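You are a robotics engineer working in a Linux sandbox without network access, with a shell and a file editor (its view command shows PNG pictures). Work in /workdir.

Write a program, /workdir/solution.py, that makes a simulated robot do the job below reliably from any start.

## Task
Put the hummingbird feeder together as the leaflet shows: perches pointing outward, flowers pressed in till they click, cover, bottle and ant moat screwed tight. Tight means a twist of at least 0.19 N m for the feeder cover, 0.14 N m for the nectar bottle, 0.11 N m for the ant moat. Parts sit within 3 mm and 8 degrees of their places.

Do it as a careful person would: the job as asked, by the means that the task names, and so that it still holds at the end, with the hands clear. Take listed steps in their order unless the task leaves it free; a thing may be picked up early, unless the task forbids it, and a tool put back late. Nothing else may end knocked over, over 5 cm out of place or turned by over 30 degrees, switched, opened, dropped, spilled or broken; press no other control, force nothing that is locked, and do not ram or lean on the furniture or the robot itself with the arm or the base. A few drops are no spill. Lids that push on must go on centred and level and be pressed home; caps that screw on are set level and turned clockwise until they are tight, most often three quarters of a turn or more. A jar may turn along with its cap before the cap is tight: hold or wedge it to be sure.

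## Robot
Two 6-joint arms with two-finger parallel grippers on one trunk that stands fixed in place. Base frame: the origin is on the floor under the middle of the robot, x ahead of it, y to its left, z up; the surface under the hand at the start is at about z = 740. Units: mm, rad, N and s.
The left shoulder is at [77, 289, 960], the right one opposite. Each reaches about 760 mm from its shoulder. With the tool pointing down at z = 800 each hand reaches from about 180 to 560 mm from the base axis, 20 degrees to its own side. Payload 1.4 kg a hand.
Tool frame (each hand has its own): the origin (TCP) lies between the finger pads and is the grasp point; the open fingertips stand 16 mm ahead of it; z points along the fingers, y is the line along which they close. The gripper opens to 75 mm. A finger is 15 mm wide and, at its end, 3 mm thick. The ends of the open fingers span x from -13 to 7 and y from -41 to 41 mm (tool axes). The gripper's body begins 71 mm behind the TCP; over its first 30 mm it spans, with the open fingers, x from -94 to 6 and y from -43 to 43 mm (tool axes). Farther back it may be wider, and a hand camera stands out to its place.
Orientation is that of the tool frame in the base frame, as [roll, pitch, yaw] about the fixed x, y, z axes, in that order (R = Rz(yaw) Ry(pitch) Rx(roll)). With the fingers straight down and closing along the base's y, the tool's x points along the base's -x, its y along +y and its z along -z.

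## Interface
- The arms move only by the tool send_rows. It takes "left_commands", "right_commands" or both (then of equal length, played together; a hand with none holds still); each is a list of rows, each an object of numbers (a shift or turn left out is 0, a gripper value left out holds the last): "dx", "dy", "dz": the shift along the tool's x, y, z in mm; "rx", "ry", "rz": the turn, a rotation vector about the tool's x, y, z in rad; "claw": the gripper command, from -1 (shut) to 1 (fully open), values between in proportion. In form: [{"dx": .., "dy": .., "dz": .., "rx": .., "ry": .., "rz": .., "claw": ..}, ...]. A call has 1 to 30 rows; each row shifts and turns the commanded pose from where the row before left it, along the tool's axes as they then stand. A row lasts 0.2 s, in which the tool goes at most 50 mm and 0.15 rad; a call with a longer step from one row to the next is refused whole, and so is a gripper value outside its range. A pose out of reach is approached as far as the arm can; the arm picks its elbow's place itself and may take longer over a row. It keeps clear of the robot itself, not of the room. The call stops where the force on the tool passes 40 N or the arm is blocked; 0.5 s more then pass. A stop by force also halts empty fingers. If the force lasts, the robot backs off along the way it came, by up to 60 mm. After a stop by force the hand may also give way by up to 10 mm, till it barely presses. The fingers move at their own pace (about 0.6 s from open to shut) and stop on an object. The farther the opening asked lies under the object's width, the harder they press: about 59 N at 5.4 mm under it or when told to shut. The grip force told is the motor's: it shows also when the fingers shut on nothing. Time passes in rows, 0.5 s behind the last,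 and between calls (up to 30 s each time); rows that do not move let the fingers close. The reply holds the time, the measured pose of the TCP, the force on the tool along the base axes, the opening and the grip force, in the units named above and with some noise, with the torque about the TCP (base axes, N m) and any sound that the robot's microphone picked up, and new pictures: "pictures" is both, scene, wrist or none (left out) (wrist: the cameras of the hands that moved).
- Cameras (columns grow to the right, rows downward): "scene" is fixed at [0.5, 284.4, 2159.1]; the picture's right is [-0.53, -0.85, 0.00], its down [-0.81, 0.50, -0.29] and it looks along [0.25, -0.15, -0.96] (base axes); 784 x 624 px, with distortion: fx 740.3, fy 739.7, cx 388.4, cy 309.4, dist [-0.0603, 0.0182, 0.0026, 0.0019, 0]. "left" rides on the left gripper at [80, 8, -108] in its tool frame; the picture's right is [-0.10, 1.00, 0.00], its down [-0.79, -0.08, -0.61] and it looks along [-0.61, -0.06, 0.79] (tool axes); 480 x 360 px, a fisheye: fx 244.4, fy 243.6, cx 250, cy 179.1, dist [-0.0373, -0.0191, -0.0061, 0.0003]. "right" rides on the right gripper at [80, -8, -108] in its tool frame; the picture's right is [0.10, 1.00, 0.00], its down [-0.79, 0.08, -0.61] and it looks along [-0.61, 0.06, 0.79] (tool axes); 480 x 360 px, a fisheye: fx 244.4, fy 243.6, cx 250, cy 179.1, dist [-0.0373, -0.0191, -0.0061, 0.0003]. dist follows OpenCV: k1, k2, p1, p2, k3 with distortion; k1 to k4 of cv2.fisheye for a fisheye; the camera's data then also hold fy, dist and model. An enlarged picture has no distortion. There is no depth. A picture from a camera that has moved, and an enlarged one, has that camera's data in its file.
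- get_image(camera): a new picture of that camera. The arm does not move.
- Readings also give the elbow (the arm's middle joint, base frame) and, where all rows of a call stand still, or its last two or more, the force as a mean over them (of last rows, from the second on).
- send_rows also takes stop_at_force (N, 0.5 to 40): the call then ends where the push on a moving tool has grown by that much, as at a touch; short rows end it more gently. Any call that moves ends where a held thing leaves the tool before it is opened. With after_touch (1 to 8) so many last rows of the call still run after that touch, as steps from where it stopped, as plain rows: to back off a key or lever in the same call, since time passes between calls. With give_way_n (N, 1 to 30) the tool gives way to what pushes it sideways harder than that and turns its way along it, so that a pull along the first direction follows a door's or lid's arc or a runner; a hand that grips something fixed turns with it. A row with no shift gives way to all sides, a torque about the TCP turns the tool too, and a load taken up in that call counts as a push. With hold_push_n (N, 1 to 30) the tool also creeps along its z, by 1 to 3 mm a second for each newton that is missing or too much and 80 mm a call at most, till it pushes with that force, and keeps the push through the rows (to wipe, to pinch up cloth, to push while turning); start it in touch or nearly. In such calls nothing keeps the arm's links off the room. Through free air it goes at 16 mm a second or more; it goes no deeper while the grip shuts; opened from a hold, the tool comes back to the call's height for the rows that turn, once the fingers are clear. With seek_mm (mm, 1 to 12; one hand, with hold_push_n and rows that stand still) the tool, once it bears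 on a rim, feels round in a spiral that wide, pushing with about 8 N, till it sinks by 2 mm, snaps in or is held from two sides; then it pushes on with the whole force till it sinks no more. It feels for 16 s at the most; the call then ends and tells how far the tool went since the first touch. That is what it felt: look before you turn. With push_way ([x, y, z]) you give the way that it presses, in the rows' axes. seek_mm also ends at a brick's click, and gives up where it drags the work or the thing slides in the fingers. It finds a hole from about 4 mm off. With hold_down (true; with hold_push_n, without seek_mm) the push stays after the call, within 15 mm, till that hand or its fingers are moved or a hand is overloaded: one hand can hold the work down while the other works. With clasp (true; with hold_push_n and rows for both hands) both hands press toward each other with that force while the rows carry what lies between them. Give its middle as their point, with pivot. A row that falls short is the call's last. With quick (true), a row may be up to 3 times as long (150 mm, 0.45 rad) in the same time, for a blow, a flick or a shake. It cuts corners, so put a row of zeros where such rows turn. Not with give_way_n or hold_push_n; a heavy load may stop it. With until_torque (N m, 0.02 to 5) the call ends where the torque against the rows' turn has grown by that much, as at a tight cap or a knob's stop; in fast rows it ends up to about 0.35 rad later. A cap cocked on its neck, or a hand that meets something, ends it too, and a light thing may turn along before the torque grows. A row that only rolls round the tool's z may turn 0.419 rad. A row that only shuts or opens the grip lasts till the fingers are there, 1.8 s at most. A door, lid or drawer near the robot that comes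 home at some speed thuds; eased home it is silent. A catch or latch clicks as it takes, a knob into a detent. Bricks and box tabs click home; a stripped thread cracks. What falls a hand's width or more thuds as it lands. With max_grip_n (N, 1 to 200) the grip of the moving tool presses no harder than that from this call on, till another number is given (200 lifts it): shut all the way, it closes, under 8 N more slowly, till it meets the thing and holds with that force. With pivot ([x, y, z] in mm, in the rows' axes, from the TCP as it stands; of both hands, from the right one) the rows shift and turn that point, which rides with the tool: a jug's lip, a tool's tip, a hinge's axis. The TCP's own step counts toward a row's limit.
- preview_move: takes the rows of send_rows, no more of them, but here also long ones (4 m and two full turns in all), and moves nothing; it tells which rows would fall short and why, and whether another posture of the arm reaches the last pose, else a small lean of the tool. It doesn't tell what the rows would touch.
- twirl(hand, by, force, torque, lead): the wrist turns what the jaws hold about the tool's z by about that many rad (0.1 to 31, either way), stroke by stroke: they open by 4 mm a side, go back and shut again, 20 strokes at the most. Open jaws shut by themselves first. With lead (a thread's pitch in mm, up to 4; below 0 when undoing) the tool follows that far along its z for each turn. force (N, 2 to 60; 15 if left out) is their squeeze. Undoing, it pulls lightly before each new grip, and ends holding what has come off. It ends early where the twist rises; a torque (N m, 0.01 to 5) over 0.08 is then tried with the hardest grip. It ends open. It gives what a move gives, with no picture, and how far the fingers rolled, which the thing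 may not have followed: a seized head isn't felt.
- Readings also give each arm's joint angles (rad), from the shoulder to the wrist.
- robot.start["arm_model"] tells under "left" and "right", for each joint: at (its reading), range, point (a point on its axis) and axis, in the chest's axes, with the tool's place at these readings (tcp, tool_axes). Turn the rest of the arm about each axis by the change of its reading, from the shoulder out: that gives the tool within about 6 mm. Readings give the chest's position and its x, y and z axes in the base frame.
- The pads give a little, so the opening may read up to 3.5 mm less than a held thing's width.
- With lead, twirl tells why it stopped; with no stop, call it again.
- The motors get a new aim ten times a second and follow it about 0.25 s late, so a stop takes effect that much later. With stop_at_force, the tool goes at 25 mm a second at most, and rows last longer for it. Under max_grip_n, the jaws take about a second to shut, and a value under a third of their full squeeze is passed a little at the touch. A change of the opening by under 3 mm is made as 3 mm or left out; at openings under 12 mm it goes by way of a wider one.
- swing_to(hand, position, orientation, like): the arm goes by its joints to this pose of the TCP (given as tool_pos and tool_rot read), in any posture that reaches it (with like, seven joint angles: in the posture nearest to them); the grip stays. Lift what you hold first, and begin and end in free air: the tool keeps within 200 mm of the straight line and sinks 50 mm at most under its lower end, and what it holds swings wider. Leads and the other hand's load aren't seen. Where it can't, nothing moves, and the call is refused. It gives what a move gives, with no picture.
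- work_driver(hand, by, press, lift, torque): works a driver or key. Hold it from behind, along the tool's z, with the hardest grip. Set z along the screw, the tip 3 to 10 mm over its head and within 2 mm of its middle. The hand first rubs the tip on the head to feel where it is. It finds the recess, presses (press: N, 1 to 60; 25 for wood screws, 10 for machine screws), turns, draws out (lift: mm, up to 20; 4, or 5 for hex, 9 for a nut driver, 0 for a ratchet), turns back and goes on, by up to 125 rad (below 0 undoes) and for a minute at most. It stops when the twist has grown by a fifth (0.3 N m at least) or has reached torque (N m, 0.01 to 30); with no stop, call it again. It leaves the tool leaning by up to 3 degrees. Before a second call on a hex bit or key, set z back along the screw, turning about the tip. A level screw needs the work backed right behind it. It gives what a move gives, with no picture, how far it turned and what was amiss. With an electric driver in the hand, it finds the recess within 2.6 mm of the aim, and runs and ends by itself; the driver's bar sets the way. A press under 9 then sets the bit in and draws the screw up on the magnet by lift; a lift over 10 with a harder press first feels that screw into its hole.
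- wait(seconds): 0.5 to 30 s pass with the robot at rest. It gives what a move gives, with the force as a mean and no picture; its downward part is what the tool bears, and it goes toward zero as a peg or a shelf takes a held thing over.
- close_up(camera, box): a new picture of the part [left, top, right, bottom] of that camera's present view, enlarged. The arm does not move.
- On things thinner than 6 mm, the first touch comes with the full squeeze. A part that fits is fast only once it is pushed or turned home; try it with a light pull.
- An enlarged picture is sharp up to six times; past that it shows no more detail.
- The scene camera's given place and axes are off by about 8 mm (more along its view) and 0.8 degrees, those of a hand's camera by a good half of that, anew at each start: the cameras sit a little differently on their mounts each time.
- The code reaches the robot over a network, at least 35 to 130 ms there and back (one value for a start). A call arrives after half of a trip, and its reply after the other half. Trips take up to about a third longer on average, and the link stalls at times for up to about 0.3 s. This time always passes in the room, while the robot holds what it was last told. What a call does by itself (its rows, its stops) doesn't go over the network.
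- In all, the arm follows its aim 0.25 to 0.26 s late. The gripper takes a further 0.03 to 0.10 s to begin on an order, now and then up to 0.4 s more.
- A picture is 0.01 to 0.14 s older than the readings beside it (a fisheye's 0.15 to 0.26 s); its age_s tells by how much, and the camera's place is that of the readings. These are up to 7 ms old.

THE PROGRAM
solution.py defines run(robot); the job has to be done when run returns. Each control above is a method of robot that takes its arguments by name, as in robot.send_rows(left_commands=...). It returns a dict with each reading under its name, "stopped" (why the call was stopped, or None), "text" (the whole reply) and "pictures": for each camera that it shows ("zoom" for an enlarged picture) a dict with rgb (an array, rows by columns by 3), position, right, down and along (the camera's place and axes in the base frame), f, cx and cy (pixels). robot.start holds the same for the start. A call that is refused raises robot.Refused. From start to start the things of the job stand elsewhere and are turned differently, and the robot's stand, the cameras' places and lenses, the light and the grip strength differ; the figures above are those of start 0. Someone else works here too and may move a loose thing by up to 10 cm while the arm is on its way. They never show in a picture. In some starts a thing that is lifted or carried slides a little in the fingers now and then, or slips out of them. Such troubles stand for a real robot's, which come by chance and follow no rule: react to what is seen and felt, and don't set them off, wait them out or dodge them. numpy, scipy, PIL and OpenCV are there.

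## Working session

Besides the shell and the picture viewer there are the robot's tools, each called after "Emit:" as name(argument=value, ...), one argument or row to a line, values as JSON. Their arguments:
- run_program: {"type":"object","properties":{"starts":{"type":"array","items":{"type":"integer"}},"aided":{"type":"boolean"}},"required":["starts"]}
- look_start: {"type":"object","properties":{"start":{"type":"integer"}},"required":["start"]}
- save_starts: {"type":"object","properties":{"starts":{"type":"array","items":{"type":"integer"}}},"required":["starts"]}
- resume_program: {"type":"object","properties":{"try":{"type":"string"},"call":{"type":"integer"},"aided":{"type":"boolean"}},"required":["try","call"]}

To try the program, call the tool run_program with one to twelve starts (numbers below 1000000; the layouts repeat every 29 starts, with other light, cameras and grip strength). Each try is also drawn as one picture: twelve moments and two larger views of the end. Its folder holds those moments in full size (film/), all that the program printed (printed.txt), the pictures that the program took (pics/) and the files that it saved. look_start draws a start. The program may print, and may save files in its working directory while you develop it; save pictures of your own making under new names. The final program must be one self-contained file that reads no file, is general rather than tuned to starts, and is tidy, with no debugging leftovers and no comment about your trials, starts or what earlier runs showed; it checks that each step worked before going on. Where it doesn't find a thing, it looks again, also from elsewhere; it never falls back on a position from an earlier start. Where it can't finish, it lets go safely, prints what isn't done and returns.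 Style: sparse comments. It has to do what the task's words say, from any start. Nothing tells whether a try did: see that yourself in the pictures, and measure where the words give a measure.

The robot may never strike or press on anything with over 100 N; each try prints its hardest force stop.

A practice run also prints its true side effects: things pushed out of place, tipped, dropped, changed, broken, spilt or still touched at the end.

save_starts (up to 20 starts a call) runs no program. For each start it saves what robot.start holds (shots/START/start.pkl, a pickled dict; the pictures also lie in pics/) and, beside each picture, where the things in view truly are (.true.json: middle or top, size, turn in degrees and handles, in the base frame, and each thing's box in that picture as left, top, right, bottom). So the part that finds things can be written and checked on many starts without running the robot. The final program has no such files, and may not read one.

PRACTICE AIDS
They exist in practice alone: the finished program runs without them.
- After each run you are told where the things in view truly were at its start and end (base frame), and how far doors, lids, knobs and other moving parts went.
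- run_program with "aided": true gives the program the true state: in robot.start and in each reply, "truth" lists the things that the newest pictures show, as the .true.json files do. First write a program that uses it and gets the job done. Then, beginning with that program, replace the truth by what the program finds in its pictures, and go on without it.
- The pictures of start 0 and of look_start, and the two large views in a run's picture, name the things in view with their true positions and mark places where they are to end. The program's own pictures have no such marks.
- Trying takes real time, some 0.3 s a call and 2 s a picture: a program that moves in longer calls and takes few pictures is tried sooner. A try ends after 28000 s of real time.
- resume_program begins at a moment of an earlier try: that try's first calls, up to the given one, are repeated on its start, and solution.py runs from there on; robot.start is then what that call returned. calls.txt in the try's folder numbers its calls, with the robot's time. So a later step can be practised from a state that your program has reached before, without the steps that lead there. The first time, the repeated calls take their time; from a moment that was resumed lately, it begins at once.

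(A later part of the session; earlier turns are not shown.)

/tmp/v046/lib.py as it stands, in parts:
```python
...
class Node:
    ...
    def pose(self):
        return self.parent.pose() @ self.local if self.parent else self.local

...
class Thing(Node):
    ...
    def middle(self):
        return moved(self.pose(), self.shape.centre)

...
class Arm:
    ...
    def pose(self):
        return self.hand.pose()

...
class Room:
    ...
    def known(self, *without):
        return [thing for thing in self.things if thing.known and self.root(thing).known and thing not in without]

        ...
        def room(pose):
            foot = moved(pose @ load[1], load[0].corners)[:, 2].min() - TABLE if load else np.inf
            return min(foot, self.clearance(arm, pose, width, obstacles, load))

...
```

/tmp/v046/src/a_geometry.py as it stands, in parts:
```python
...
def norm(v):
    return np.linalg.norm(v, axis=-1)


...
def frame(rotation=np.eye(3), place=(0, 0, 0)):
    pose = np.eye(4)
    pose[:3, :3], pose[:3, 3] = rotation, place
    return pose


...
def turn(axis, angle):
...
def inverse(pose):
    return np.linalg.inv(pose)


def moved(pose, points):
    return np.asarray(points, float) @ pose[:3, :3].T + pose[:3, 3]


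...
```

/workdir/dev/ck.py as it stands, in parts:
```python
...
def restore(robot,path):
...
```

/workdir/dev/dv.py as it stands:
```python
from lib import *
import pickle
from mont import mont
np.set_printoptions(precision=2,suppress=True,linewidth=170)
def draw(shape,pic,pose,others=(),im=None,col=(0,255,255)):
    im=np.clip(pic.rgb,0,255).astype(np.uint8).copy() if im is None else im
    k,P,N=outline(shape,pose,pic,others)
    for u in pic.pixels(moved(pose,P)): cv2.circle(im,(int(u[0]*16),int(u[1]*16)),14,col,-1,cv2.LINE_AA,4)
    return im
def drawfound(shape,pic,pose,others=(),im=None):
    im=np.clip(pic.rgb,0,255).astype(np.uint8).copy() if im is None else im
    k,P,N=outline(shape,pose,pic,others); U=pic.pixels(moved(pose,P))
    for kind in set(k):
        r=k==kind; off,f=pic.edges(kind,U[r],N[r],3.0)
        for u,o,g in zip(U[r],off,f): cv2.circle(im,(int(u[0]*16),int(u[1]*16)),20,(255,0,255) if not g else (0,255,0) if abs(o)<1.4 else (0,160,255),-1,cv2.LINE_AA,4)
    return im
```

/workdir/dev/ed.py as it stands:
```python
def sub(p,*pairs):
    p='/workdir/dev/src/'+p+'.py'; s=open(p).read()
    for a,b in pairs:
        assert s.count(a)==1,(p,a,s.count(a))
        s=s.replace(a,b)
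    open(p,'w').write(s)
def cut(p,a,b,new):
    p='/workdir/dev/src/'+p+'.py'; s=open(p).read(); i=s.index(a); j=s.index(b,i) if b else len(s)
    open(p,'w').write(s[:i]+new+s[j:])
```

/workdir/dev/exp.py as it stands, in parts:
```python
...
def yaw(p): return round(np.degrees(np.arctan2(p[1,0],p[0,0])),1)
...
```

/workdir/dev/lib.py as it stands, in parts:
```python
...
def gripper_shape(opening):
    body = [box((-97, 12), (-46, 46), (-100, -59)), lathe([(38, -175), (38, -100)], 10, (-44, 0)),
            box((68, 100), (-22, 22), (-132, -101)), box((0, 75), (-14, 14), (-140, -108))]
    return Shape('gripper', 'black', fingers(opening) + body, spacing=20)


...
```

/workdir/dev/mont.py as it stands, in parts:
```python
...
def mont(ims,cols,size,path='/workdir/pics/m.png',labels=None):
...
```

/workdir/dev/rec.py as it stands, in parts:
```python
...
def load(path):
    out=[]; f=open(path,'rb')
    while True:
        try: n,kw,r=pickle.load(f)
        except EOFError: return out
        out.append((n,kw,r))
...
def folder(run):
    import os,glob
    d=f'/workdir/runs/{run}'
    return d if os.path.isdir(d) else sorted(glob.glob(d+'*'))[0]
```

View /workdir/runs/046_start7/film.png

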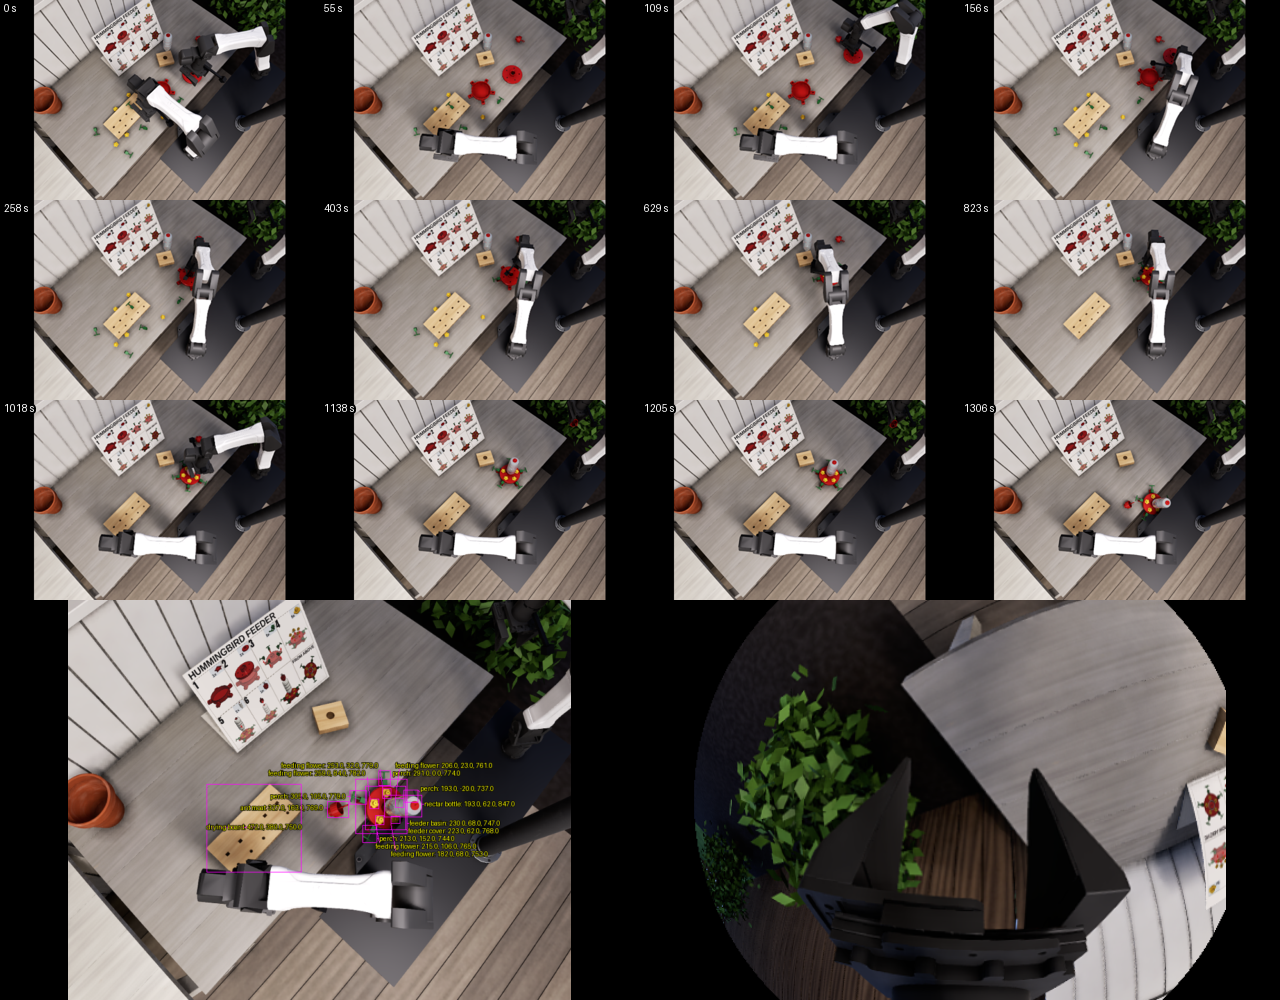

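```bash
cd /workdir/dev; ./seg 046_start7 612 645 170; python calls.py 046_start7 630 638 | cut -c1-220; grep site /workdir/runs/046_start7/log.txt
```

```text
 gripped 614 bottle 54.1 55.4 0 [2.1, 1.7, 3.5]
 refind 619 [ 0.89 177.86 -0.13]
 stroke 619 30.0 False Mz 0.44 height 12.3 [368.04 -77.33] 
 slip 23.2
 look 620 right bottle True [2.48 0. 0.55 0.21] [367.7 -77.1 858.8] 0.3
 tight 620 [-0. 0.26 11.15 0.4 -0.08 61.27]
CHECKPOINT 620 None
 plan 620 moat [('right', 'main', 38, 50, ([364., -75., 968.]))]
 look 624 right moat True [29.76 0. 0.88 50.85] [ 482.9 -325.4 762.4] 89.2
 look 626 right moat True [10.16 0. 0.83 40.3 ] [ 482.5 -325.8 762.2] 89.2
 aimed 627 [0.67 0.25 0.08 0.12 0.16 0.25]
 gripped 628 moat 44.2 44.2 0.0 [0.9, -0.5, 2.7]
 look 630 right moat True [ 1.78 0. 0.84 39.41] [ 484.9 -326.3 783.6] 89.4
 plan 630 moat [('right', 'main', 40, 50, ([363., -74., 968.]))]
 look 633 right moat True [ 1.88 0. 0.88 29.23] [366.6 -76.4 995.7] 1.0
 look 634 right bottle None [ 0.48 -1.04] [367.5 -77.1 858.8] 0.3
 over 634 [-1.28 -0.72 13.51 -0.48 1.03 -0.67]
 look 636 right bottle None [ 0.52 -0.49] [367.5 -77.1 858.8] 0.3
 over 636 [ 0.57 0.08 -1.08 -0.84 0.05 0.37]
 look 638 right bottle False [ 0.39 -2.87] [367.5 -77.1 858.8] 0.3
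SETBACK 638 the feeder is not where it was
 discover right bottle [729. 87. 772.] [ 0.21 -49.23 10.95] False
 discover scene bottle [ 797. -168. 772.] [ 0.15 -55.05 45.71] False
 discover scene bottle [810. 102. 772.] [ 0.1 -54.23 62.11] False
 discover scene bottle [779. 222. 772.] [ 0.04 -54.99 -51.91] False
 discover scene bottle [531. 314. 772.] [ 0.02 -9.5 90.09] False
 discover right bottle [809. 101. 772.] [ 0.05 -57.91 12.88] False
 discover right bottle [366. 31. 772.] [ 0.25 -5.41 35.88] False
 discover right bottle [698. 76. 772.] [ 0.31 -27.95 132.9 ] False
 discover right bottle [397. 40. 772.] [ 0.23 -40.51 -16.88] False
 discover right bottle [449. 34. 772.] [ 0.27 -33.32 -24.86] False
 discover scene bottle [478. 557. 772.] [ 0.22 -3.06 -31.71] False
 discover scene bottle [702. 84. 772.] [ 0.48 -3.73 -35.41] False
 discover scene bottle [832. 224. 772.] [ 0.1 -12.73 -46. ] False
 discover scene bottle [325. 479. 772.] [ 0.37 -0.94 13.32] False
 discover scene bottle [702. 84. 772.] [ 0.5 -2.54 -21.55] False
 discover scene bottle [831. 224. 772.] [ 0.13 -9.01 -47.98] False
 discover scene bottle [484. 563. 772.] [ 0.2 -4.72 -24.4 ] False
 discover scene bottle [702. 84. 772.] [ 0.5 -2.67 -27.45] False
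 discover scene bottle [832. 224. 772.] [ 0.12 -9.45 -47.65] False
 discover scene bottle [ 798. -168. 772.] [ 0.13 -48.24 27.68] False
 discover scene bottle [810. 102. 772.] [ 0.1 -55.34 49.87] False
 discover scene bottle [778. 222. 772.] [ 0.04 -55.3 -51.73] False
 discover scene bottle [542. 380. 772.] [ 0.07 -14.14 -44.75] False
 discover scene bottle [531. 315. 772.] [ 0.1 -13.1 -27.25] False
 discover right bottle [480. 220. 772.] [ 0.05 -6.78 -111.55] False
 discover right bottle [815. 102. 772.] [ 0.08 -54.77 33.95] False
 discover right bottle [357. 41. 772.] [ 0.35 -6.28 38.94] False
 discover right bottle [489. 199. 772.] [ 0.29 -10.83 -54.56] False
 discover right bottle [699. 77. 772.] [ 0.21 -21.46 99.36] False
 discover right bottle [387. 57. 772.] [ 0.27 -36.03 -21.21] False
 discover right bottle [702. 170. 772.] [ 0.22 -15.37 -117.01] False
 discover scene bottle [486. 563. 772.] [ 0.07 -15.46 -26.35] False
 discover scene bottle [702. 84. 772.] [ 0.54 -0.87 -49.13] False
 discover scene bottle [831. 224. 772.] [ 0.1 -13.1 -45.21] False
 discover scene bottle [334. 467. 772.] [ 0.13 -2.5 -0.1 ] False
 discover scene bottle [480. 559. 772.] [ 0.3 -3.01 -38.24] False
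 discover scene bottle [702. 84. 772.] [ 0.5 -2.71 -34.61] False
 discover scene bottle [482. 559. 772.] [ 0.06 -7.12 -27.76] False
 discover scene bottle [702. 84. 772.] [ 0.5 -2.67 -26.22] False
 discover scene bottle [830. 224. 772.] [ 0.12 -12.78 -46.58] False
630 close_up right
631 send_ r 30 [-197.9  116.3 -189.3    3.1   26.1  -74.8]  > [ 432.  -187.5  999.1] F [-0.9 -1.1  0.2] M [ 0.1  -0.05 -0.04] w 44.2 30.2  
632 send_ r 19 [-116.4  -18.8  -77.9    9.4   22.4  -64.7]  > [364.7 -72.3 998.6] F [-0.2 -0.7  2.2] M [ 0.04  0.09 -0.05] w 44.2 30.4  
633 close_up right
634 close_up right
635 send_ r 8 [-9.9 -1.1  9.2  0.7  1.1 -0.1]  > [366.1 -72.1 983.9] F [-0.8 -2.7  0.6] M [-0.05  0.12  0.04] w 44.2 30.2  
636 close_up right
637 send_ r 8 [ 0.3  0.2 -0.5  0.1  0.   0.4]  > [366.2 -71.9 985.6] F [ 0.5 -1.3  1.2] M [-0.01  0.07  0.03] w 44.2 30.2  
638 close_up right
site [360.59 -56.7 ] [428.36 135.2 ]
```

```bash
cd /workdir/dev; python calls.py 046_start7 p 330 620 634 636 638; ./seg 046_start7 490 530 150 | head -40
```

```text
 look 490 left flower True [ 0.71 0. 0.99 82.02] [401.9 -74.7 775.3] 0.2
 check flower True [ 0.28 -0.05 0.52 -0.31 -0.26 -179.89]
CHECKPOINT 490 None
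 plan 490 bottle [('right', 'main', 40, 40, ([361., -66., 878.]))]
 look 494 right bottle True [10.96 0. 0.83 51.37] [ 606.1 -116. 826. ] 0.5
 look 496 right bottle True [ 4.02 0. 0.81 39.82] [ 606.3 -116.1 825.8] 0.5
 aimed 500 [-0.68 0.08 -0.27 -0.06 -0.13 0.21]
 gripped 501 bottle 55.0 55.4 0.0 [-7.3, -2.0, 1.1]
 look 503 right bottle True [ 0.95 0. 0.86 42.98] [ 607.4 -115.3 844.7] 0.8
 plan 503 bottle [('right', 'main', 41, 40, ([361., -66., 878.]))]
 look 506 left basin True [ 4.89 0. 0.73 34.9 ] [355.6 -65.4 753.3] 0.0
 look 507 left bottle True [22.83 0. 0.81 25.61] [360.9 -68.1 896.1] 2.2
 look 509 left basin True [16.47 0. 0.99 55.46] [355.4 -65.2 753.3] 0.0
 look 510 left bottle None [ 0.55 -0.5 ] [360.9 -68.1 896.1] 2.2
 look 511 right bottle True [ 4.32 0. 0.79 33.42] [361. -68.3 896. ] 2.0
 look 512 right basin True [ 7.73 2. 0.82 41.52] [356.4 -66.9 753.3] 0.0
 look 513 left basin True [ 9.36 0. 0.95 49.48] [355.2 -66.2 753.3] 0.0
 look 514 left bottle None [ 0.53 -3.15] [360.4 -68.4 896.3] 1.7
 over 514 [-6.43 -1.89 15.67 -0.47 1.7 2.41]
 look 516 right basin True [ 2.06 0. 0.99 49.48] [355.3 -66.3 753.3] 0.0
 look 517 left basin True [ 2.97 0. 0.97 33.14] [355.2 -66.4 753.3] 0.0
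 look 518 left bottle True [3.76 2. 0.56 0.8 ] [359.1 -62.3 881.7] 1.5
 over 518 [0.07 2.54 1.08 0.79 1.34 0.56]
 look 520 right basin True [ 1.81 0. 1. 49.56] [355.2 -66.4 753.3] 0.0
 look 521 left basin True [ 9.69 0. 0.88 28.98] [355.2 -66.6 753.3] 0.0
 look 522 left bottle True [4.43 2. 0.57 2.82] [359.7 -64.2 881.5] 0.1
 over 522 [ 0.51 0.53 0.87 0.06 -0.01 1.32]
 look 524 right basin True [ 3.79 0. 1. 50.56] [355.3 -66.7 753.3] 0.0
 look 525 left basin True [13.86 0. 0.87 26.86] [354.7 -66.9 753.3] 0.0
 look 526 left bottle True [4.85 2. 0.56 1.6 ] [359.6 -63.8 881.3] 0.3
 over 526 [ 1.34 -0.14 0.57 -0.18 -0.07 -3.5 ]
 look 528 right basin True [ 1.94 0. 1. 47.28] [354.8 -66.9 753.3] 0.0
 look 529 left basin True [15.47 0. 0.83 26.9 ] [354.5 -67. 753.3] 0.0
 look 530 left bottle True [4.91 2. 0.57 2.96] [360.1 -66.8 880.5] 0.3
 over 530 [-1.84 -1.46 -0.24 -0.24 0.24 -0.02]
```

View /workdir/pics/m.png

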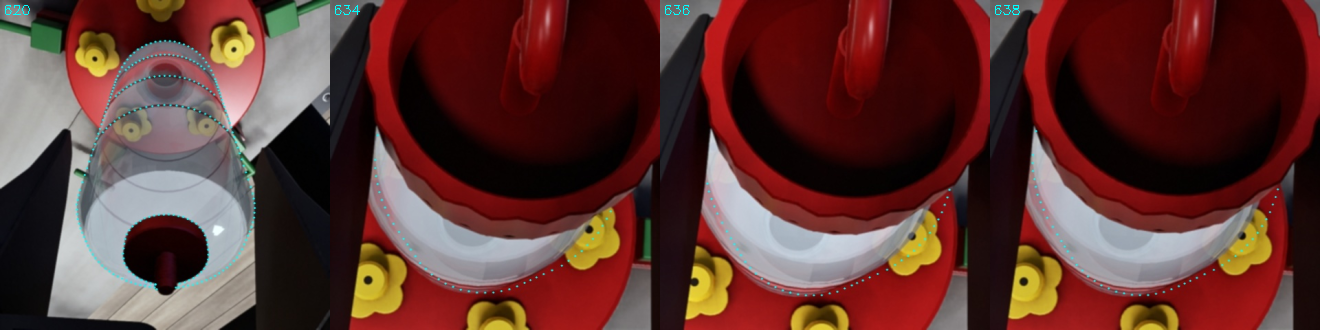

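```bash
cd /workdir/dev; ./seg 046_start18 312 340 150 | cut -c1-130; python calls.py 046_start18 p 330 325 327 333 337
```

```text
 look 315 left perch True [ 0.7 0. 0.91 69.12] [ 317. -161.5 744.5] 26.6
 plan 315 perch [('right', 'main', 27, 0, ([285., 75., 773.]))]
 look 320 right perch None [ 0. -inf -1.31] [ 317. -161.5 744.5] 26.6
 look 322 right perch None [ 0. -inf -1.31] [ 317. -161.5 744.5] 26.6
 aimed 325 [ 0.11 0.23 0.23 0.18 -0.17 0.03]
 gripped 326 perch 15.0 15.6 0.0 [-0.3, 2.6, 3.7]
 look 328 right perch None 0 [ 317.8 -161.8 767.1] 26.5
 plan 328 perch [('right', 'main', 27, 0, ([285., 76., 774.]))]
 look 330 right perch None 0 [272.1 81.2 789. ] 0.5
 look 331 right basin None [ 0. -inf 0.] [353.4 34.3 753.4] 0.0
 over 331 [-0.59 1.55 17. 0.28 0.43 -0.43]
 look 333 right basin None [ 0.27 -5.04 -4.65] [353.4 34.3 753.4] 0.0
 over 333 [ 1.83 0.75 -1.13 0.29 -0.8 0.24]
 look 335 right basin None [ 0. -inf 0.] [353.4 34.3 753.4] 0.0
 over 335 [ 0.34 -0.41 0.82 -0.12 -0.24 -0.12]
 look 337 right basin None [ 0. -inf 0.] [353.4 34.3 753.4] 0.0
 over 337 [ 0.18 -0.56 0.12 0.05 -0.12 -0.01]
SETBACK 338 the feeder does not show
 discover right basin [331. 49. 757.] [ 0.99 111.91 0.68] True
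```

View /workdir/pics/m.png

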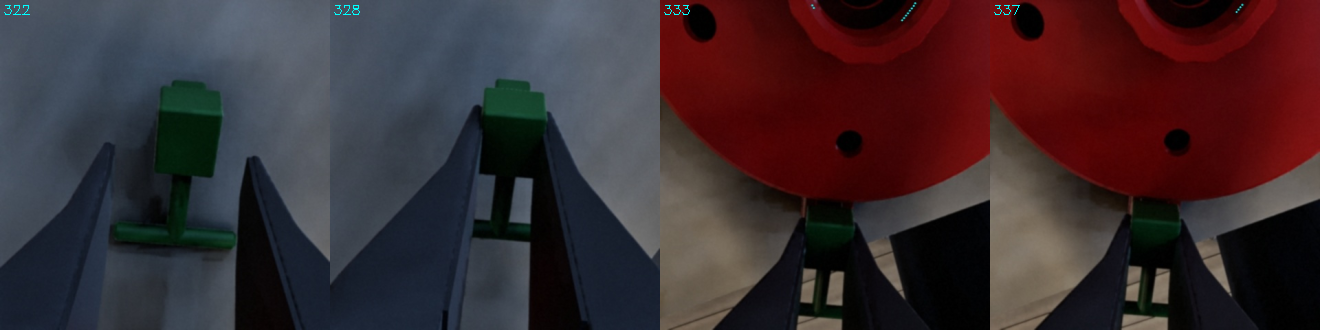

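```bash
cd /workdir/dev; grep -h "^fingers" /workdir/runs/046_start*/log.txt | cut -c1-120; ./lg 046_start18 130 | grep -v discover | head -30
```

```text
fingers left 0.91 33.348364124584 [-2.96 -3.05  6.66  0.16 -0.12 -0.13]
fingers right 0.87 29.348230467544912 [-8.57 -0.5   8.48  0.1  -0.09 -0.09]
fingers left 0.89 31.017227666225427 [-5.45 -2.06  3.38 -0.25 -0.12  0.2 ]
fingers right 0.86 30.17774581828303 [ 4.1  -1.93  8.62  0.1  -0.   -0.08]
fingers left 0.96 37.79192466234168 [ 3.61 -1.79 -4.12  0.17 -0.08 -0.11]
fingers right 0.92 34.113032116440465 [-0.54 -3.14 -4.64  0.02 -0.08  0.02]
fingers left 0.95 37.20932004076714 [-8.87  1.83  7.59 -0.04 -0.17 -0.01]
fingers right 0.95 36.932221312929045 [-0.85  0.19  0.29 -0.12 -0.07  0.12]
fingers left 0.97 37.94764103515433 [-4.   -0.6   3.07 -0.1  -0.14  0.07]
fingers right 0.97 38.52101750845941 [-8.74 -3.87  1.32 -0.01 -0.21 -0.  ]
fingers left 0.92 33.73729642213542 [-3.08  0.38  1.73 -0.02 -0.06  0.03]
fingers right 0.89 31.05286001272189 [ 0.32  1.49  6.39 -0.09 -0.09 -0.04]
fingers left 0.99 40.3414025204997 [-3.48 -3.17  4.46 -0.07 -0.11  0.05]
fingers right 0.91 32.9384193814763 [ 0.98  0.09  5.93  0.1  -0.08 -0.1 ]
fingers left 0.99 41.26590595758361 [-4.12  0.14  7.74 -0.   -0.17  0.04]
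fingers right 0.93 34.83670676868974 [-1.2   4.29 -2.09 -0.12 -0.17  0.02]
fingers left 0.97 38.32520916256228 [-2.44 -1.88  4.42  0.17 -0.19 -0.16]
fingers right 0.95 36.8723076665449 [-4.76 -1.52 -0.95  0.3  -0.06 -0.25]
fingers left 0.92 33.31002628211002 [ 5.89  2.1  -7.84 -0.17 -0.04  0.12]
fingers right 0.79 22.258527785915785 [-5.3   0.35  4.81  0.12 -0.02 -0.12]
fingers left 1.0 41.77994240664314 [-0.73  0.79 -2.67  0.22 -0.09 -0.17]
fingers right 0.96 38.154635865008444 [ 6.22  5.25 -0.1   0.22  0.01 -0.2 ]
fingers left 0.99 40.525566090594914 [-1.81 -0.07  2.94  0.05 -0.09 -0.03]
fingers right 0.95 36.96139566696657 [ 1.52  0.04  5.54 -0.43 -0.02  0.31]
fingers left 0.97 38.32520916256228 [-2.44 -1.88 4.42 0.17 -0.19 -0.16]
fingers right 0.95 36.8723076665449 [-4.76 -1.52 -0.95 0.3 -0.06 -0.25]
 look 22 left cover True [ 4.91 0. 0.99 188.46] [ 351.3 -147.1 754.6] 0.0
 look 25 left cover True [ 5.96 0. 0.98 159.6 ] [ 348.6 -147.8 754.6] 0.0
 look 33 right cover None [0. -inf 0.04] [ 349.7 -147.6 754.6] 0.0
 look 42 right basin None [ 1. 8.55 -5.8 ] [507.1 97.2 753.3] 0.0
 look 48 right basin True [ 1.74 0. 1. 12.12] [508.2 98.8 753.3] 0.0
 look 54 right cover None [0. -inf 0.04] [ 350.7 -146.1 754.6] 0.0
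 look 59 right basin True [ 0.62 0. 1. 13.05] [507.3 98.7 753.3] 0.0
CHECKPOINT 99 None
site [353.13 47.31] [503.91 95.75]
 plan 99 flower [('left', 'main', 1, 0, ([379., 209., 770.]))]
 look 101 left flower True [ 2.69 0. 0.99 86.76] [309.2 72.5 750.3] 0.2
 look 103 left flower True [ 2.34 0. 0.99 85.86] [308.9 72.3 750.3] 0.1
 look 105 left flower True [ 2.65 0. 0.98 79.72] [308.6 72.2 750.3] 0.1
 look 107 left flower True [ 2.03 0. 0.97 84.51] [308.6 72.2 750.2] 0.2
 aimed 107 [-0.84 0.42 -0.36 0. 0.33 -0.1 ]
 gripped 108 flower 13.5 13.6 0.5 [-3.1, 1.8, 1.0]
 gripped 109 flower 12.6 13.6 0.5 [-2.2, 1.3, 1.5]
 look 111 left flower True [ 0.14 0. 0.93 58.32] [309.6 72.1 772.5] 1.6
 plan 111 flower [('left', 'main', 0, 2, ([378., 210., 770.]))]
 look 113 left flower True [22.65 0. 0.94 60.8 ] [375.6 206.2 770.1] 0.8
 look 118 left flower True [ 0.14 0. 0.99 86.2 ] [379.1 207.4 750.3] 0.1
 plan 118 basin [('left', 'main', 10, 10, ([345., 128., 762.]))]
 look 120 left basin True [ 1.24 0. 0.99 105.87] [506.6 100.6 753.3] 0.0
 look 122 left basin True [ 2. 0. 0.97 69.09] [506.8 100.5 753.3] 0.0
 aimed 124 [-0.88 0.5 -0.14 -0.66 -0.23 0.53]
 gripped 125 basin 19.8 19.5 0.2 [-0.2, 2.0, 3.4]
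 look 127 left basin True [ 0.08 0. 0.88 58.24] [504.4 101.1 772. ] 0.8
 plan 127 basin [('left', 'main', 9, 10, ([345., 128., 762.]))]
```

```bash
cd /workdir/dev; python - <<'E'
from ed import *
sub('b_shapes',("box((68, 100), (-22, 22), (-132, -101)), box((0, 75), (-14, 14), (-140, -108))","box((42, 100), (-22, 22), (-132, -101)), box((0, 42), (-14, 14), (-140, -108))"))
E
./seg 046_start14 491 668 140 | cut -c1-125 | grep -v "left basin True\|right basin True" | head -120
```

```text
 look 491 left flower True [ 1.99 0. 0.97 84.81] [360.5 -77.3 775.2] 0.9
 check flower True [ 0.08 0.11 0.5 0.38 0.79 -40.54]
CHECKPOINT 491 None
 plan 491 flower [('left', 'main', 10, 10, ([ 389., -119., 796.]))]
 look 494 left flower True [ 1.37 0. 1. 89.96] [335.3 404.9 750.5] 0.4
 look 496 left flower True [ 0.83 0. 1. 87.26] [335.3 404.9 750.5] 0.4
 look 498 left flower True [ 2.53 0. 0.99 85.29] [335.3 405. 750.3] 0.3
 aimed 498 [-0.87 0.17 0.36 -0.17 -0.07 -0.15]
 gripped 499 flower 13.2 13.6 0.6 [-1.3, -0.9, 3.2]
 gripped 500 flower 12.5 13.6 0.6 [0.8, 2.2, 1.8]
 look 502 left flower True [ 1.29 0. 0.97 63.39] [335.9 404.7 771.9] 3.6
 plan 502 flower [('left', 'main', 10, 9, ([ 388., -119., 796.]))]
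 look 505 left flower True [ 2.61 0. 0.96 63.85] [ 391. -121.4 802. ] 0.5
 over 506 [ 0.6 1.61 15.4 0.3 -0.53 0.08]
 over 508 [-3.42 -0.85 -0.65 0.62 0.92 0.17]
 over 510 [-0.13 0.75 0.92 0.58 0.27 0.1 ]
 over 512 [-0.17 0.29 0.94 0.46 0.21 0.3 ]
 down 513 19.2 17.5 [3.2, -1.9, 7.5] 
 look 515 left flower True [ 5.97 0. 0.98 64.9 ] [ 387. -121.7 775. ] 0.5
 misjudged 516 [-0.27 0.01 -7.17] [-0.23 0.3 -0.93]
 look 518 left flower True [ 1.74 0. 0.98 65.79] [ 387.6 -121.6 786.7] 0.2
 over 519 [ 0.83 -2.59 2.79 -0.4 -0.24 0.29]
 over 521 [ 0.5 -0.35 4.74 0.22 0.11 -1.14]
 over 523 [0.07 0.99 1.26 0.55 0.26 0.46]
 over 525 [-1.26 0.23 -0.18 0.52 0.47 0.51]
 over 527 [-0.2 1.06 1.58 0.28 -0.05 0.32]
 over 529 [-0.8 -0.39 -0.17 -0.03 -0.08 0.09]
 over 531 [ 1.16 0.48 0.22 0.57 -0.41 -0.17]
 down 532 22.9 17.5 [-3.6, 4.3, 10.8] 
 look 534 left flower True [ 3.8 0. 0.96 63.12] [ 389.4 -121.8 782.5] 0.9
 misjudged 535 [0.19 1.77 0.07] [-0.22 0.29 -0.93]
 look 539 right flower True [ 3.52 0. 0.98 60.24] [ 390.2 -122.2 785. ] 0.5
 look 543 right flower True [ 0.69 0. 0.93 36.41] [ 390.5 -122.1 785.1] 0.5
 look 544 left flower True [ 1.11 0. 0.97 63.88] [ 390.6 -122.1 785.1] 0.6
 look 547 right flower True [ 0.86 0. 0.94 37. ] [ 390.5 -122.2 785.1] 0.6
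 over 547 [ 0.99 1.95 -1.83 0.09 -0.59 0.25]
 look 551 right flower True [17.66 0. 0.92 36.08] [ 387.9 -120.6 787.4] 0.8
 over 551 [-0.71 -0.89 0.42 0.48 0.65 0.37]
 look 555 right flower True [ 2.35 0. 0.96 38.94] [ 388.9 -119.6 787.7] 0.7
 over 555 [-0.79 0.09 0.71 0.31 0.61 -1.03]
 look 559 right flower True [ 3.53 0. 0.93 37.86] [ 388.1 -119.7 784.6] 0.3
 over 559 [-0.61 -0.65 -2.34 -0.08 0.3 -0.48]
 look 563 right flower True [ 3.37 0. 0.94 38.3 ] [ 389.4 -119.5 787.1] 0.1
 over 563 [-0.5 0.72 0.14 -0.07 0.14 0.24]
 look 567 right flower True [10.79 0. 0.95 39.13] [ 391.4 -122.1 790.2] 0.5
 over 567 [ 2.11 2.1 3.22 0.31 -0.38 -0.01]
 look 571 right flower True [10.49 0. 0.95 32.74] [ 385.7 -118.8 783. ] 0.5
 over 571 [-2.52 -3.28 -3.98 -0.19 0.56 1.16]
SETBACK 571 the flower could not be lined up
 plan 573 flower [('left', 'main', 10, 10, ([ 388., -121., 795.]))]
 look 577 left flower True [ 6.61 0. 0.96 63.16] [ 386.4 -117.1 802.5] 1.7
 over 578 [ 0.2 4.63 14.84 2.16 0.42 0.02]
 over 580 [-1.61 -0.98 4.14 -0.36 0.55 -0.53]
 over 582 [ 0.17 -1.38 0.65 -0.39 0.1 0.15]
 over 584 [ 0.21 -0.19 2.6 -0.09 -0.39 0.26]
 over 586 [ 1.24 -0.12 0.19 0.14 0.09 -0.03]
 over 588 [ 1.05 -0.58 -0.61 0.07 0.03 -0.43]
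 over 590 [-3.51 -1.85 0.18 -0.54 0.14 -0.44]
 down 591 20.5 17.5 [-0.5, -6.1, 8.6] 
 look 593 left flower True [ 1.29 0. 0.99 65.82] [ 390.7 -119.4 783.6] 1.1
 misjudged 594 [-2.4 0.08 0.99] [-0.21 0.27 -0.94]
 look 596 left flower True [ 0.45 0. 0.98 64.98] [ 392.3 -120.4 788.4] 0.9
 over 597 [-1.76 -1.57 -0.08 -0.72 -0.64 -0.16]
 over 599 [ 2.41 1.69 0.17 0.85 0.35 -0.4 ]
 over 601 [-1.33 1.02 1.29 0.38 0.46 -0.14]
 over 603 [ 0.24 0.27 -0.92 0.1 0.14 0.25]
 down 604 18.1 17.5 [-0.5, 1.0, 1.7] 
 look 606 left flower True [ 5.7 0. 0.96 62.02] [ 392.3 -118.4 775.9] 0.5
 misjudged 607 [ 0.47 -0.41 -6.43] [-0.22 0.27 -0.94]
 look 611 right flower False [ 0.16 -35.49] [ 391.7 -121.2 789.2] 0.5
 look 612 left flower True [ 1.78 2. 0.94 58.78] [ 392.1 -121.1 788.9] 4.6
 look 615 right flower False [ 0.2 -27.47] [ 391.6 -121.3 784.2] 3.2
 over 615 [ 5.05 -6.16 -4.23 -1.57 -2.38 0.11]
 look 619 right flower False [ 0.21 -28.22] [ 380.9 -119.1 783. ] 3.1
 over 619 [ 3.6 -4.57 -5.01 -1.68 -2.34 0.45]
 look 623 right flower False [ 0.21 -27.45] [ 378.5 -122.2 785.9] 1.9
 over 623 [-2.6 -9.87 -1.86 -1.25 -1.34 -0.43]
SETBACK 623 the flower could not be lined up
 plan 625 flower [('left', 'main', 3, 0, ([ 340., -156., 795.]))]
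 look 628 left flower True [ 1.09 2. 0.8 38.93] [ 344.3 -155.2 806.3] 5.2
 over 629 [57.23 0.99 2.55 -2.38 -2.6 13.23]
SETBACK 629 the flower could not be lined up
site [ 293.96 -145.45] [ 293.96 -145.45]
 plan 630 flower [('left', 'main', 0, 4, ([284., 44., 770.])), ('right', 'main', 0, 0, ([ 336., -157., 796.]))]
 look 634 left flower True [ 0.85 0. 0.9 54.08] [282.2 43. 773.7] 0.8
SETBACK 635 the left hand met something
 plan 636 flower [('left', 'main', 3, 3, ([284., 44., 770.])), ('right', 'main', 0, 0, ([ 336., -157., 796.]))]
 look 638 left flower True [11.06 0. 0.96 62.42] [288.6 42.3 774.3] 0.7
SETBACK 639 the left hand met something
 plan 640 flower [('left', 'main', 3, 4, ([285., 45., 770.])), ('right', 'main', 0, 0, ([ 336., -157., 796.]))]
 look 642 left flower True [29.77 0. 0.9 55.65] [286.8 42.1 775.1] 0.4
SETBACK 643 the left hand met something
 plan 644 flower [('left', 'main', 3, 4, ([286., 46., 770.])), ('right', 'main', 0, 0, ([ 336., -157., 796.]))]
 look 646 left flower True [13.97 0. 0.91 55.26] [285.2 43.2 773.3] 0.2
SETBACK 647 the left hand met something
 plan 648 flower [('left', 'main', 4, 4, ([284., 95., 770.])), ('right', 'main', 0, 0, ([ 336., -157., 796.]))]
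 look 650 left flower True [10.9 0. 0.95 62.18] [287.3 90. 773.3] 1.1
SETBACK 651 the left hand met something
 plan 652 flower [('left', 'main', 3, 4, ([285., 96., 770.]))]
 look 654 left flower True [20.17 0. 0.97 63.56] [287.7 93.3 773.8] 0.7
SETBACK 655 the left hand met something
 plan 656 flower [('left', 'main', 4, 4, ([284., 94., 770.]))]
 look 658 left flower True [19.49 0. 0.96 64.63] [284.5 93.9 773.9] 0.3
SETBACK 659 the left hand met something
 plan 660 flower [('left', 'main', 3, 4, ([364., 43., 770.]))]
 look 662 left flower True [34.24 0. 0.89 53.37] [361. 38.1 776.1] 1.7
SETBACK 663 the left hand met something
Not finished: the left hand met something. Not fitted: flower, flower, bottle, moat
```

```bash
cd /workdir/dev; python calls.py 046_start14 603 613 | cut -c1-200; python calls.py 046_start14 p 320 607 610 611 613 622 629 634 658
```

```text
603 close_up left
604 send_ l 8 [-1.5 -0.3  8.4  0.  -0.   0. ]  > [ 389.4 -137.1  806.7] F [-0.5  1.   1.7] M [ 0.    0.06 -0.06] w 12.5 50.2  
605 send_ l 4 [0. 0. 0. 0. 0. 0.] {'hold_push_n': 3, 'push_way': [-0.1765643564335994, -0.039996269011081324, 0.9834761443483934]} > [ 390.7 -135.8  800.4] F [ 3.3 -7.5  4.5] M [ 0.    0.19 -0.07] w 1
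606 close_up left
607 close_up left
608 send_ l 5 [  3.7   0.6 -18.8   0.    0.   -0. ]  > [ 391.1 -137.4  813.2] F [-2.7  5.9 -4.6] M [-0.03 -0.17 -0.04] w 12.5 49.9  
609 send_ r 21 [-79.8 126.  144.8 -51.3  -2.4 -79.9]  > [ 357.7 -304.   910.8] F [ 0.1 -0.1 -0.6] M [-0.06  0.03 -0.04] w 29.4 0.1  
610 close_up right
611 close_up right
612 close_up left
613 close_up left
```

View /workdir/pics/m.png

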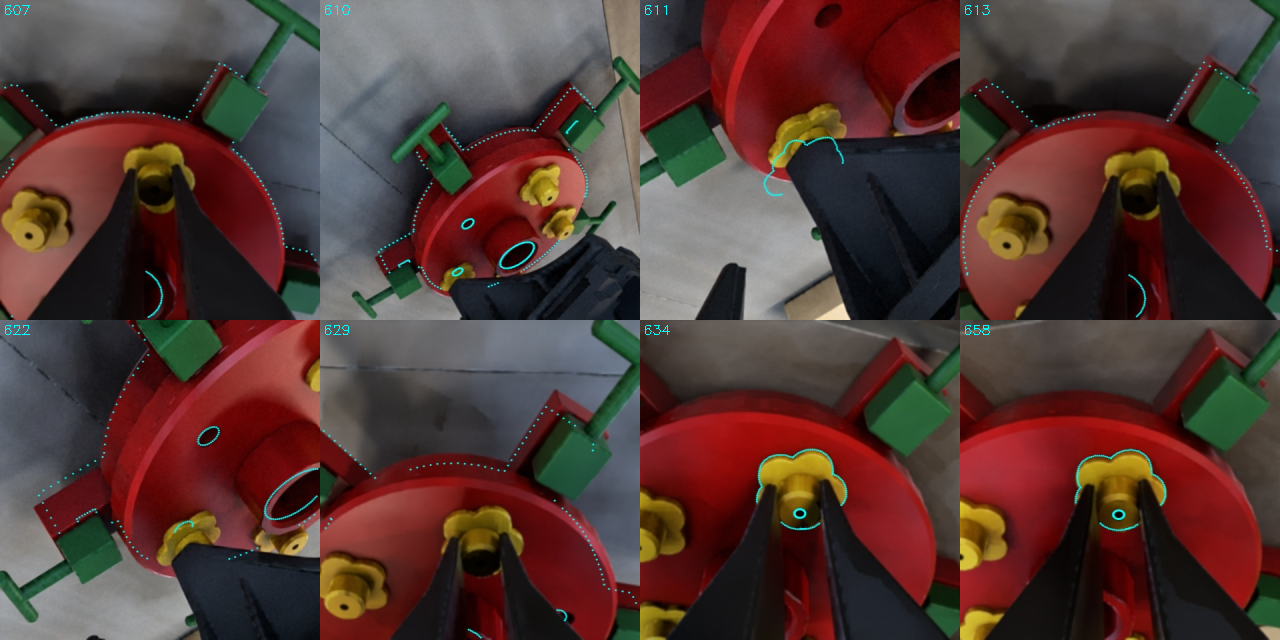

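```bash
cd /workdir/dev; ./seg 046_start17 589 626 150 | cut -c1-135 | head -60; python calls.py 046_start17 p 320 593 596 598 602 616 618 619 622
```

```text
 look 589 left flower True [ 0.84 0. 0.97 75.5 ] [ 443.6 -101.9 775. ] 0.4
 check flower True [ 0.36 -0.08 0.31 0.27 0.26 -159.74]
CHECKPOINT 589 None
 plan 589 flower [('left', 'petals', 29, 14, ([332., 110., 762.])), ('right', 'main', 36, 10, ([ 401., -173., 796.]))]
 look 591 left flower True [ 2.84 0. 0.9 52.39] [541.3 472.6 752.6] 51.7
 look 593 left flower True [ 2.18 0. 0.95 58.55] [541.5 472.9 751.7] 51.7
 look 595 left flower True [ 2.07 0. 1. 37.2 ] [541.6 473.1 751.4] 51.7
 look 597 left flower True [ 2.09 0. 1. 36.74] [541.7 473.2 751.1] 51.6
 look 599 left flower True [ 1.91 0. 1. 36.9 ] [541.7 473.3 750.8] 51.6
 aimed 599 [ 0.77 -1.74 4.55 0.05 0.1 0.03]
 gripped 600 flower 0.0 26.5 2.6 [-9.2, -2.4, 2.6]
SETBACK 600 the grip on the flower failed
 look 606 right basin True [ 1.01 0. 0.99 132.41] [ 410. -134.9 753.3] 0.0
 look 608 right basin True [ 2.22 0. 0.99 131.58] [ 410. -134.9 753.3] 0.0
 gripped 610 cover 36.9 36.8 0 [6.4, 2.4, 4.3]
 refind 615 [ 0.93 237.07 -0.85]
 stroke 615 112.5 False Mz 0.23 height 20.5 [ 407.62 -128.64] heard: snap
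 plan 615 flower [('left', 'main', 20, 20, ([ 368., -106., 796.]))]
 look 619 left flower False [ 0.94 10.83 12.21] [573.3 562. 750.4] 0.3
SETBACK 619 the flower is not where it was
 discover left flower [542. 498. 746.] [ 1. 59.04 1.78] True
SETBACK 623 no way was found to take the flower to its place
SETBACK 624 no way was found to take the flower to its place
SETBACK 625 no way was found to take the flower to its place
SETBACK 626 no way was found to take the flower to its place
```

View /workdir/pics/m.png

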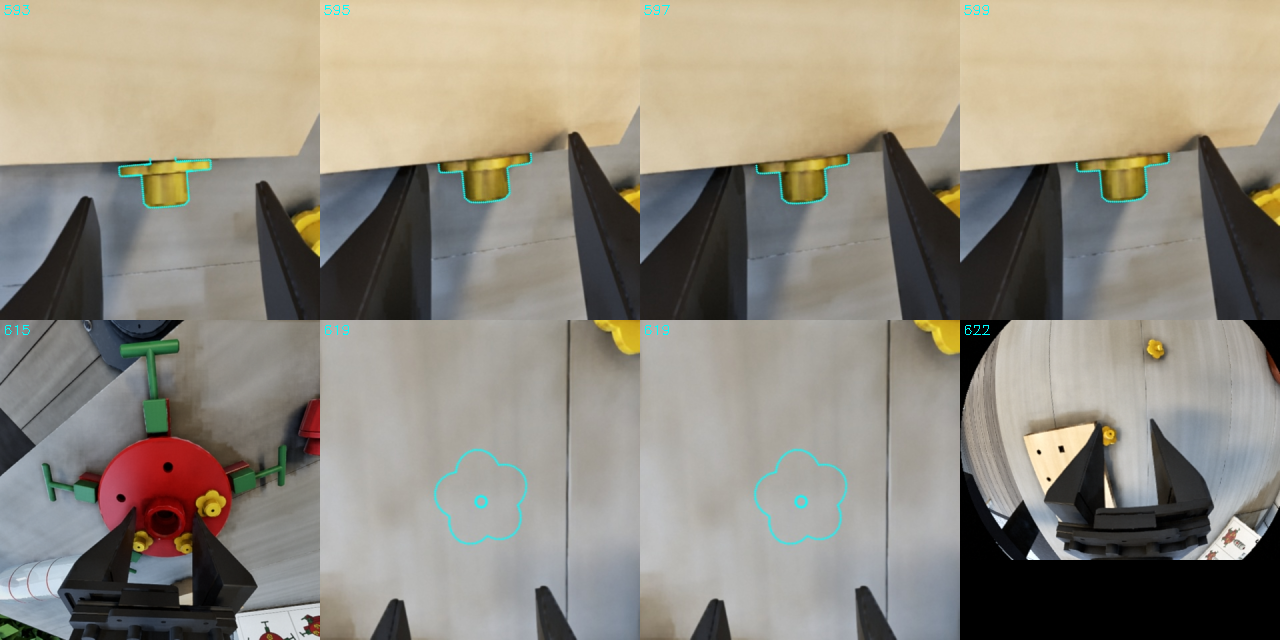

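```bash
cd /workdir/dev; for a in "10 401 409" "12 455 462" "7 388 395" "16 444 456"; do set -- $a; ./seg 046_start$1 $2 $3 140 | grep -v "^ *check\|CHECK" | tail -5| cut -c1-130; python calls.py 046_start$1 $(($3-2)) $(($3)) | grep send | cut -c1-170; done; python - <<'E'
from calls import *
ims=[]
for r,n in ((10,408),(12,461),(7,394),(16,455)):
    f=sorted(glob.glob(f'/workdir/runs/046_start{r}/ov_*.jpg'),key=lambda f:abs(int(f.split('_')[-1][:-4])-n))[0]; ims.append(cv2.imread(f)[...,::-1])
mont(ims,4,320)
E
```

```text
 plan 401 flower [('left', 'main', 1, 0, ([337., -23., 795.]))]
 look 404 left flower True [ 2.61 0. 0.98 83.79] [375.9 240.9 750.1] 0.1
 look 406 left flower True [ 0.79 0. 0.97 79.43] [375.9 240.9 750. ] 0.1
 look 408 left flower True [19.93 0. 0.96 77.48] [376.1 241. 749.5] 0.0
SETBACK 409 the left hand met something
407 send_ l 8 [-0.7 -0.2 22.6  0.1  0.1 -0. ]  > [375.9 246.7 773.8] F [-4.  -0.7 13.2] M [ 0.01 -0.22  0.03] w 28.0 0.0  
409 send_ l 8 [-2.4 -0.1  4.6  0.3 -1.   0.1]  > [375.7 246.1 772.9] F [-0.8 -2.8 21.7] M [ 0.07 -0.24  0.04] w 27.7 0.2  
 plan 455 flower [('left', 'main', 1, 0, ([347., -90., 795.]))]
 look 457 left flower True [ 6.08 0. 0.98 81.04] [538.2 309.9 750.4] 0.2
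 look 459 left flower True [ 1.28 0. 0.97 82.38] [538.3 309.9 750.1] 0.1
 look 461 left flower True [ 5.14 0. 0.96 74.47] [538.4 310. 749.6] 0.1
SETBACK 462 the left hand met something
460 send_ l 8 [ 1.8  2.9 25.3 -0.5  0.6 -0.9]  > [528.7 317.2 772.4] F [ 2.  -1.2  8.9] M [-0.1   0.12  0.06] w 28.9 0.3  
462 send_ l 8 [-1.2  2.6  4.5 -0.3 -0.7  1. ]  > [528.9 317.2 771.2] F [-4.9 -0.5 14.1] M [-0.13  0.09  0.01] w 28.9 0.6  
 plan 388 flower [('left', 'main', 0, 0, ([321., -78., 795.]))]
 look 390 left flower True [ 4.64 0. 0.89 65.11] [552.6 406.6 749.4] 0.9
 look 392 left flower True [ 3.25 0. 0.9 69.45] [552.5 406.6 749.7] 0.7
 look 394 left flower True [ 6.35 0. 0.87 61.94] [552.6 406.6 749.3] 0.7
SETBACK 395 the left hand met something
393 send_ l 8 [ 0.7  0.4 23.6 -0.3  0.8  0.8]  > [552.6 403.9 777.4] F [-1.2 -0.4  8.4] M [0.01 0.17 0.03] w 28.9 0.2  
395 send_ l 8 [-1.4 -0.8  4.3  0.4 -0.6 -0.3]  > [552.4 402.9 776.3] F [ 3.6  1.3 14.8] M [0.05 0.3  0.04] w 28.9 0.4  
 look 451 left flower True [ 5.76 2. 0.98 34.09] [602.9 268.1 749.4] 51.6
 plan 451 flower [('left', 'rough', 18, 23, ([377., 74., 763.])), ('right', 'main', 36, 10, ([ 438., -165., 796.]))]
 look 453 left flower True [11.04 0. 0.9 54.52] [602.7 268. 749.4] 50.3
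 look 455 left flower True [ 4.33 0. 0.96 31.47] [602.7 268.1 749.2] 50.5
SETBACK 456 the left hand met something
454 send_ l 9 [ 4.3 -1.3 27.7 -0.2 -0.3  1.2]  > [580.5 269.9 778.7] F [-8.8 -0.1  1.5] M [-0.01  0.07 -0.03] w 42.2 0.0  
456 send_ l 8 [-7.1 -0.7 22.6  0.  -0.7 -1.5]  > [585.5 268.  771.5] F [ 1.   1.1 21.7] M [-0.33  0.13 -0.19] w 41.8 0.0  
```

View /workdir/pics/m.png

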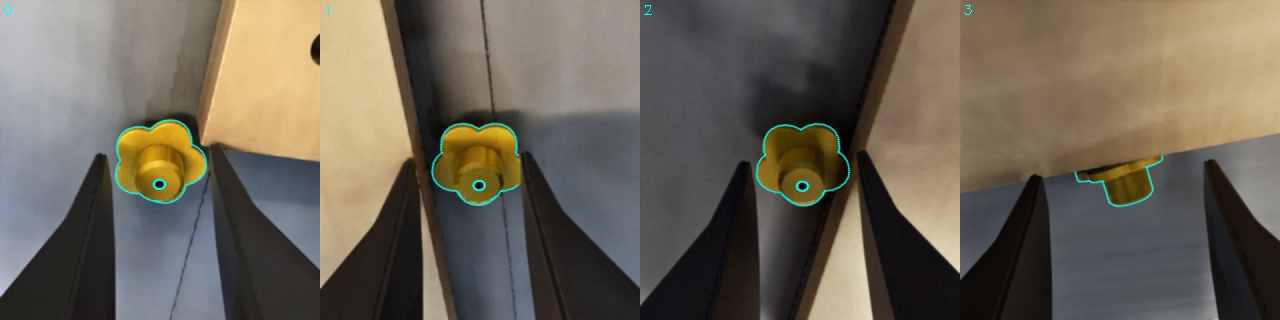

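```bash
cd /workdir/dev; cat > t26.py <<'E'
from exp import *
for r,n in ((10,401),(12,455),(7,388),(16,444),(17,589)):
    job=ck.restore(None,folder(f'046_start{r}')+f'/ck_{n}.pkl'); room=job.room
    T=load(folder(f'046_start{r}')+'/rec.pkl')[0][2]['truth']
    b=[t for t in T if 'board' in t['name']][0]
    print(r,b['centre'],b.get('size'),b['yaw'],'est',room.board.pose()[:2,3].round(1),yaw(room.board.pose()))
    for t in room.known():
        if t.shape is FLOWER and not t.fitted:
            f=min([q for q in T if 'flower' in q['name']],key=lambda q:norm(np.array(q['centre'])-t.middle()))
            tb=frame(turn(Z,b['yaw'])[:3,:3],b['centre']); l=moved(inverse(tb),f['centre']); e=moved(inverse(room.board.pose()),t.middle())
            if abs(l[0])<160 and abs(l[1])<90: print('    flower in board: true',abs(l[:2]).round(1),'est',abs(e[:2]).round(1),f['tilt'])
E
python t26.py
```

```text
10 [450.0, 390.0, 750.0] [270.0, 130.0, 20.0] -90.0 est [450.  389.3] 89.6
    flower in board: true [148.  74.] est [149.   73.2] 0
    flower in board: true [159.  18.] est [156.9  18.5] 0
12 [450.0, 290.0, 750.0] [270.0, 130.0, 20.0] -90.0 est [454.9 288.2] 89.4
    flower in board: true [23. 82.] est [20.7 80.2] 0
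7 [472.0, 381.0, 750.0] [270.0, 130.0, 20.0] -89.0 est [474.3 384.7] 91.2
    flower in board: true [20.6 79.4] est [20.6 75.2] 0
    flower in board: true [85.4 79.5] est [84.4 80.2] 0
16 [512.0, 340.0, 750.0] [270.0, 130.0, 20.0] -86.0 est [520.4 340.2] 94.0
    flower in board: true [155.1  81.4] est [155.5  81.3] 0
    flower in board: true [77.5 75.8] est [79.9 71.5] 53
17 [463.0, 381.0, 750.0] [270.0, 130.0, 20.0] -86.0 est [472.6 377.5] 93.6
    flower in board: true [92.  74.6] est [88.2 72.5] 52
```

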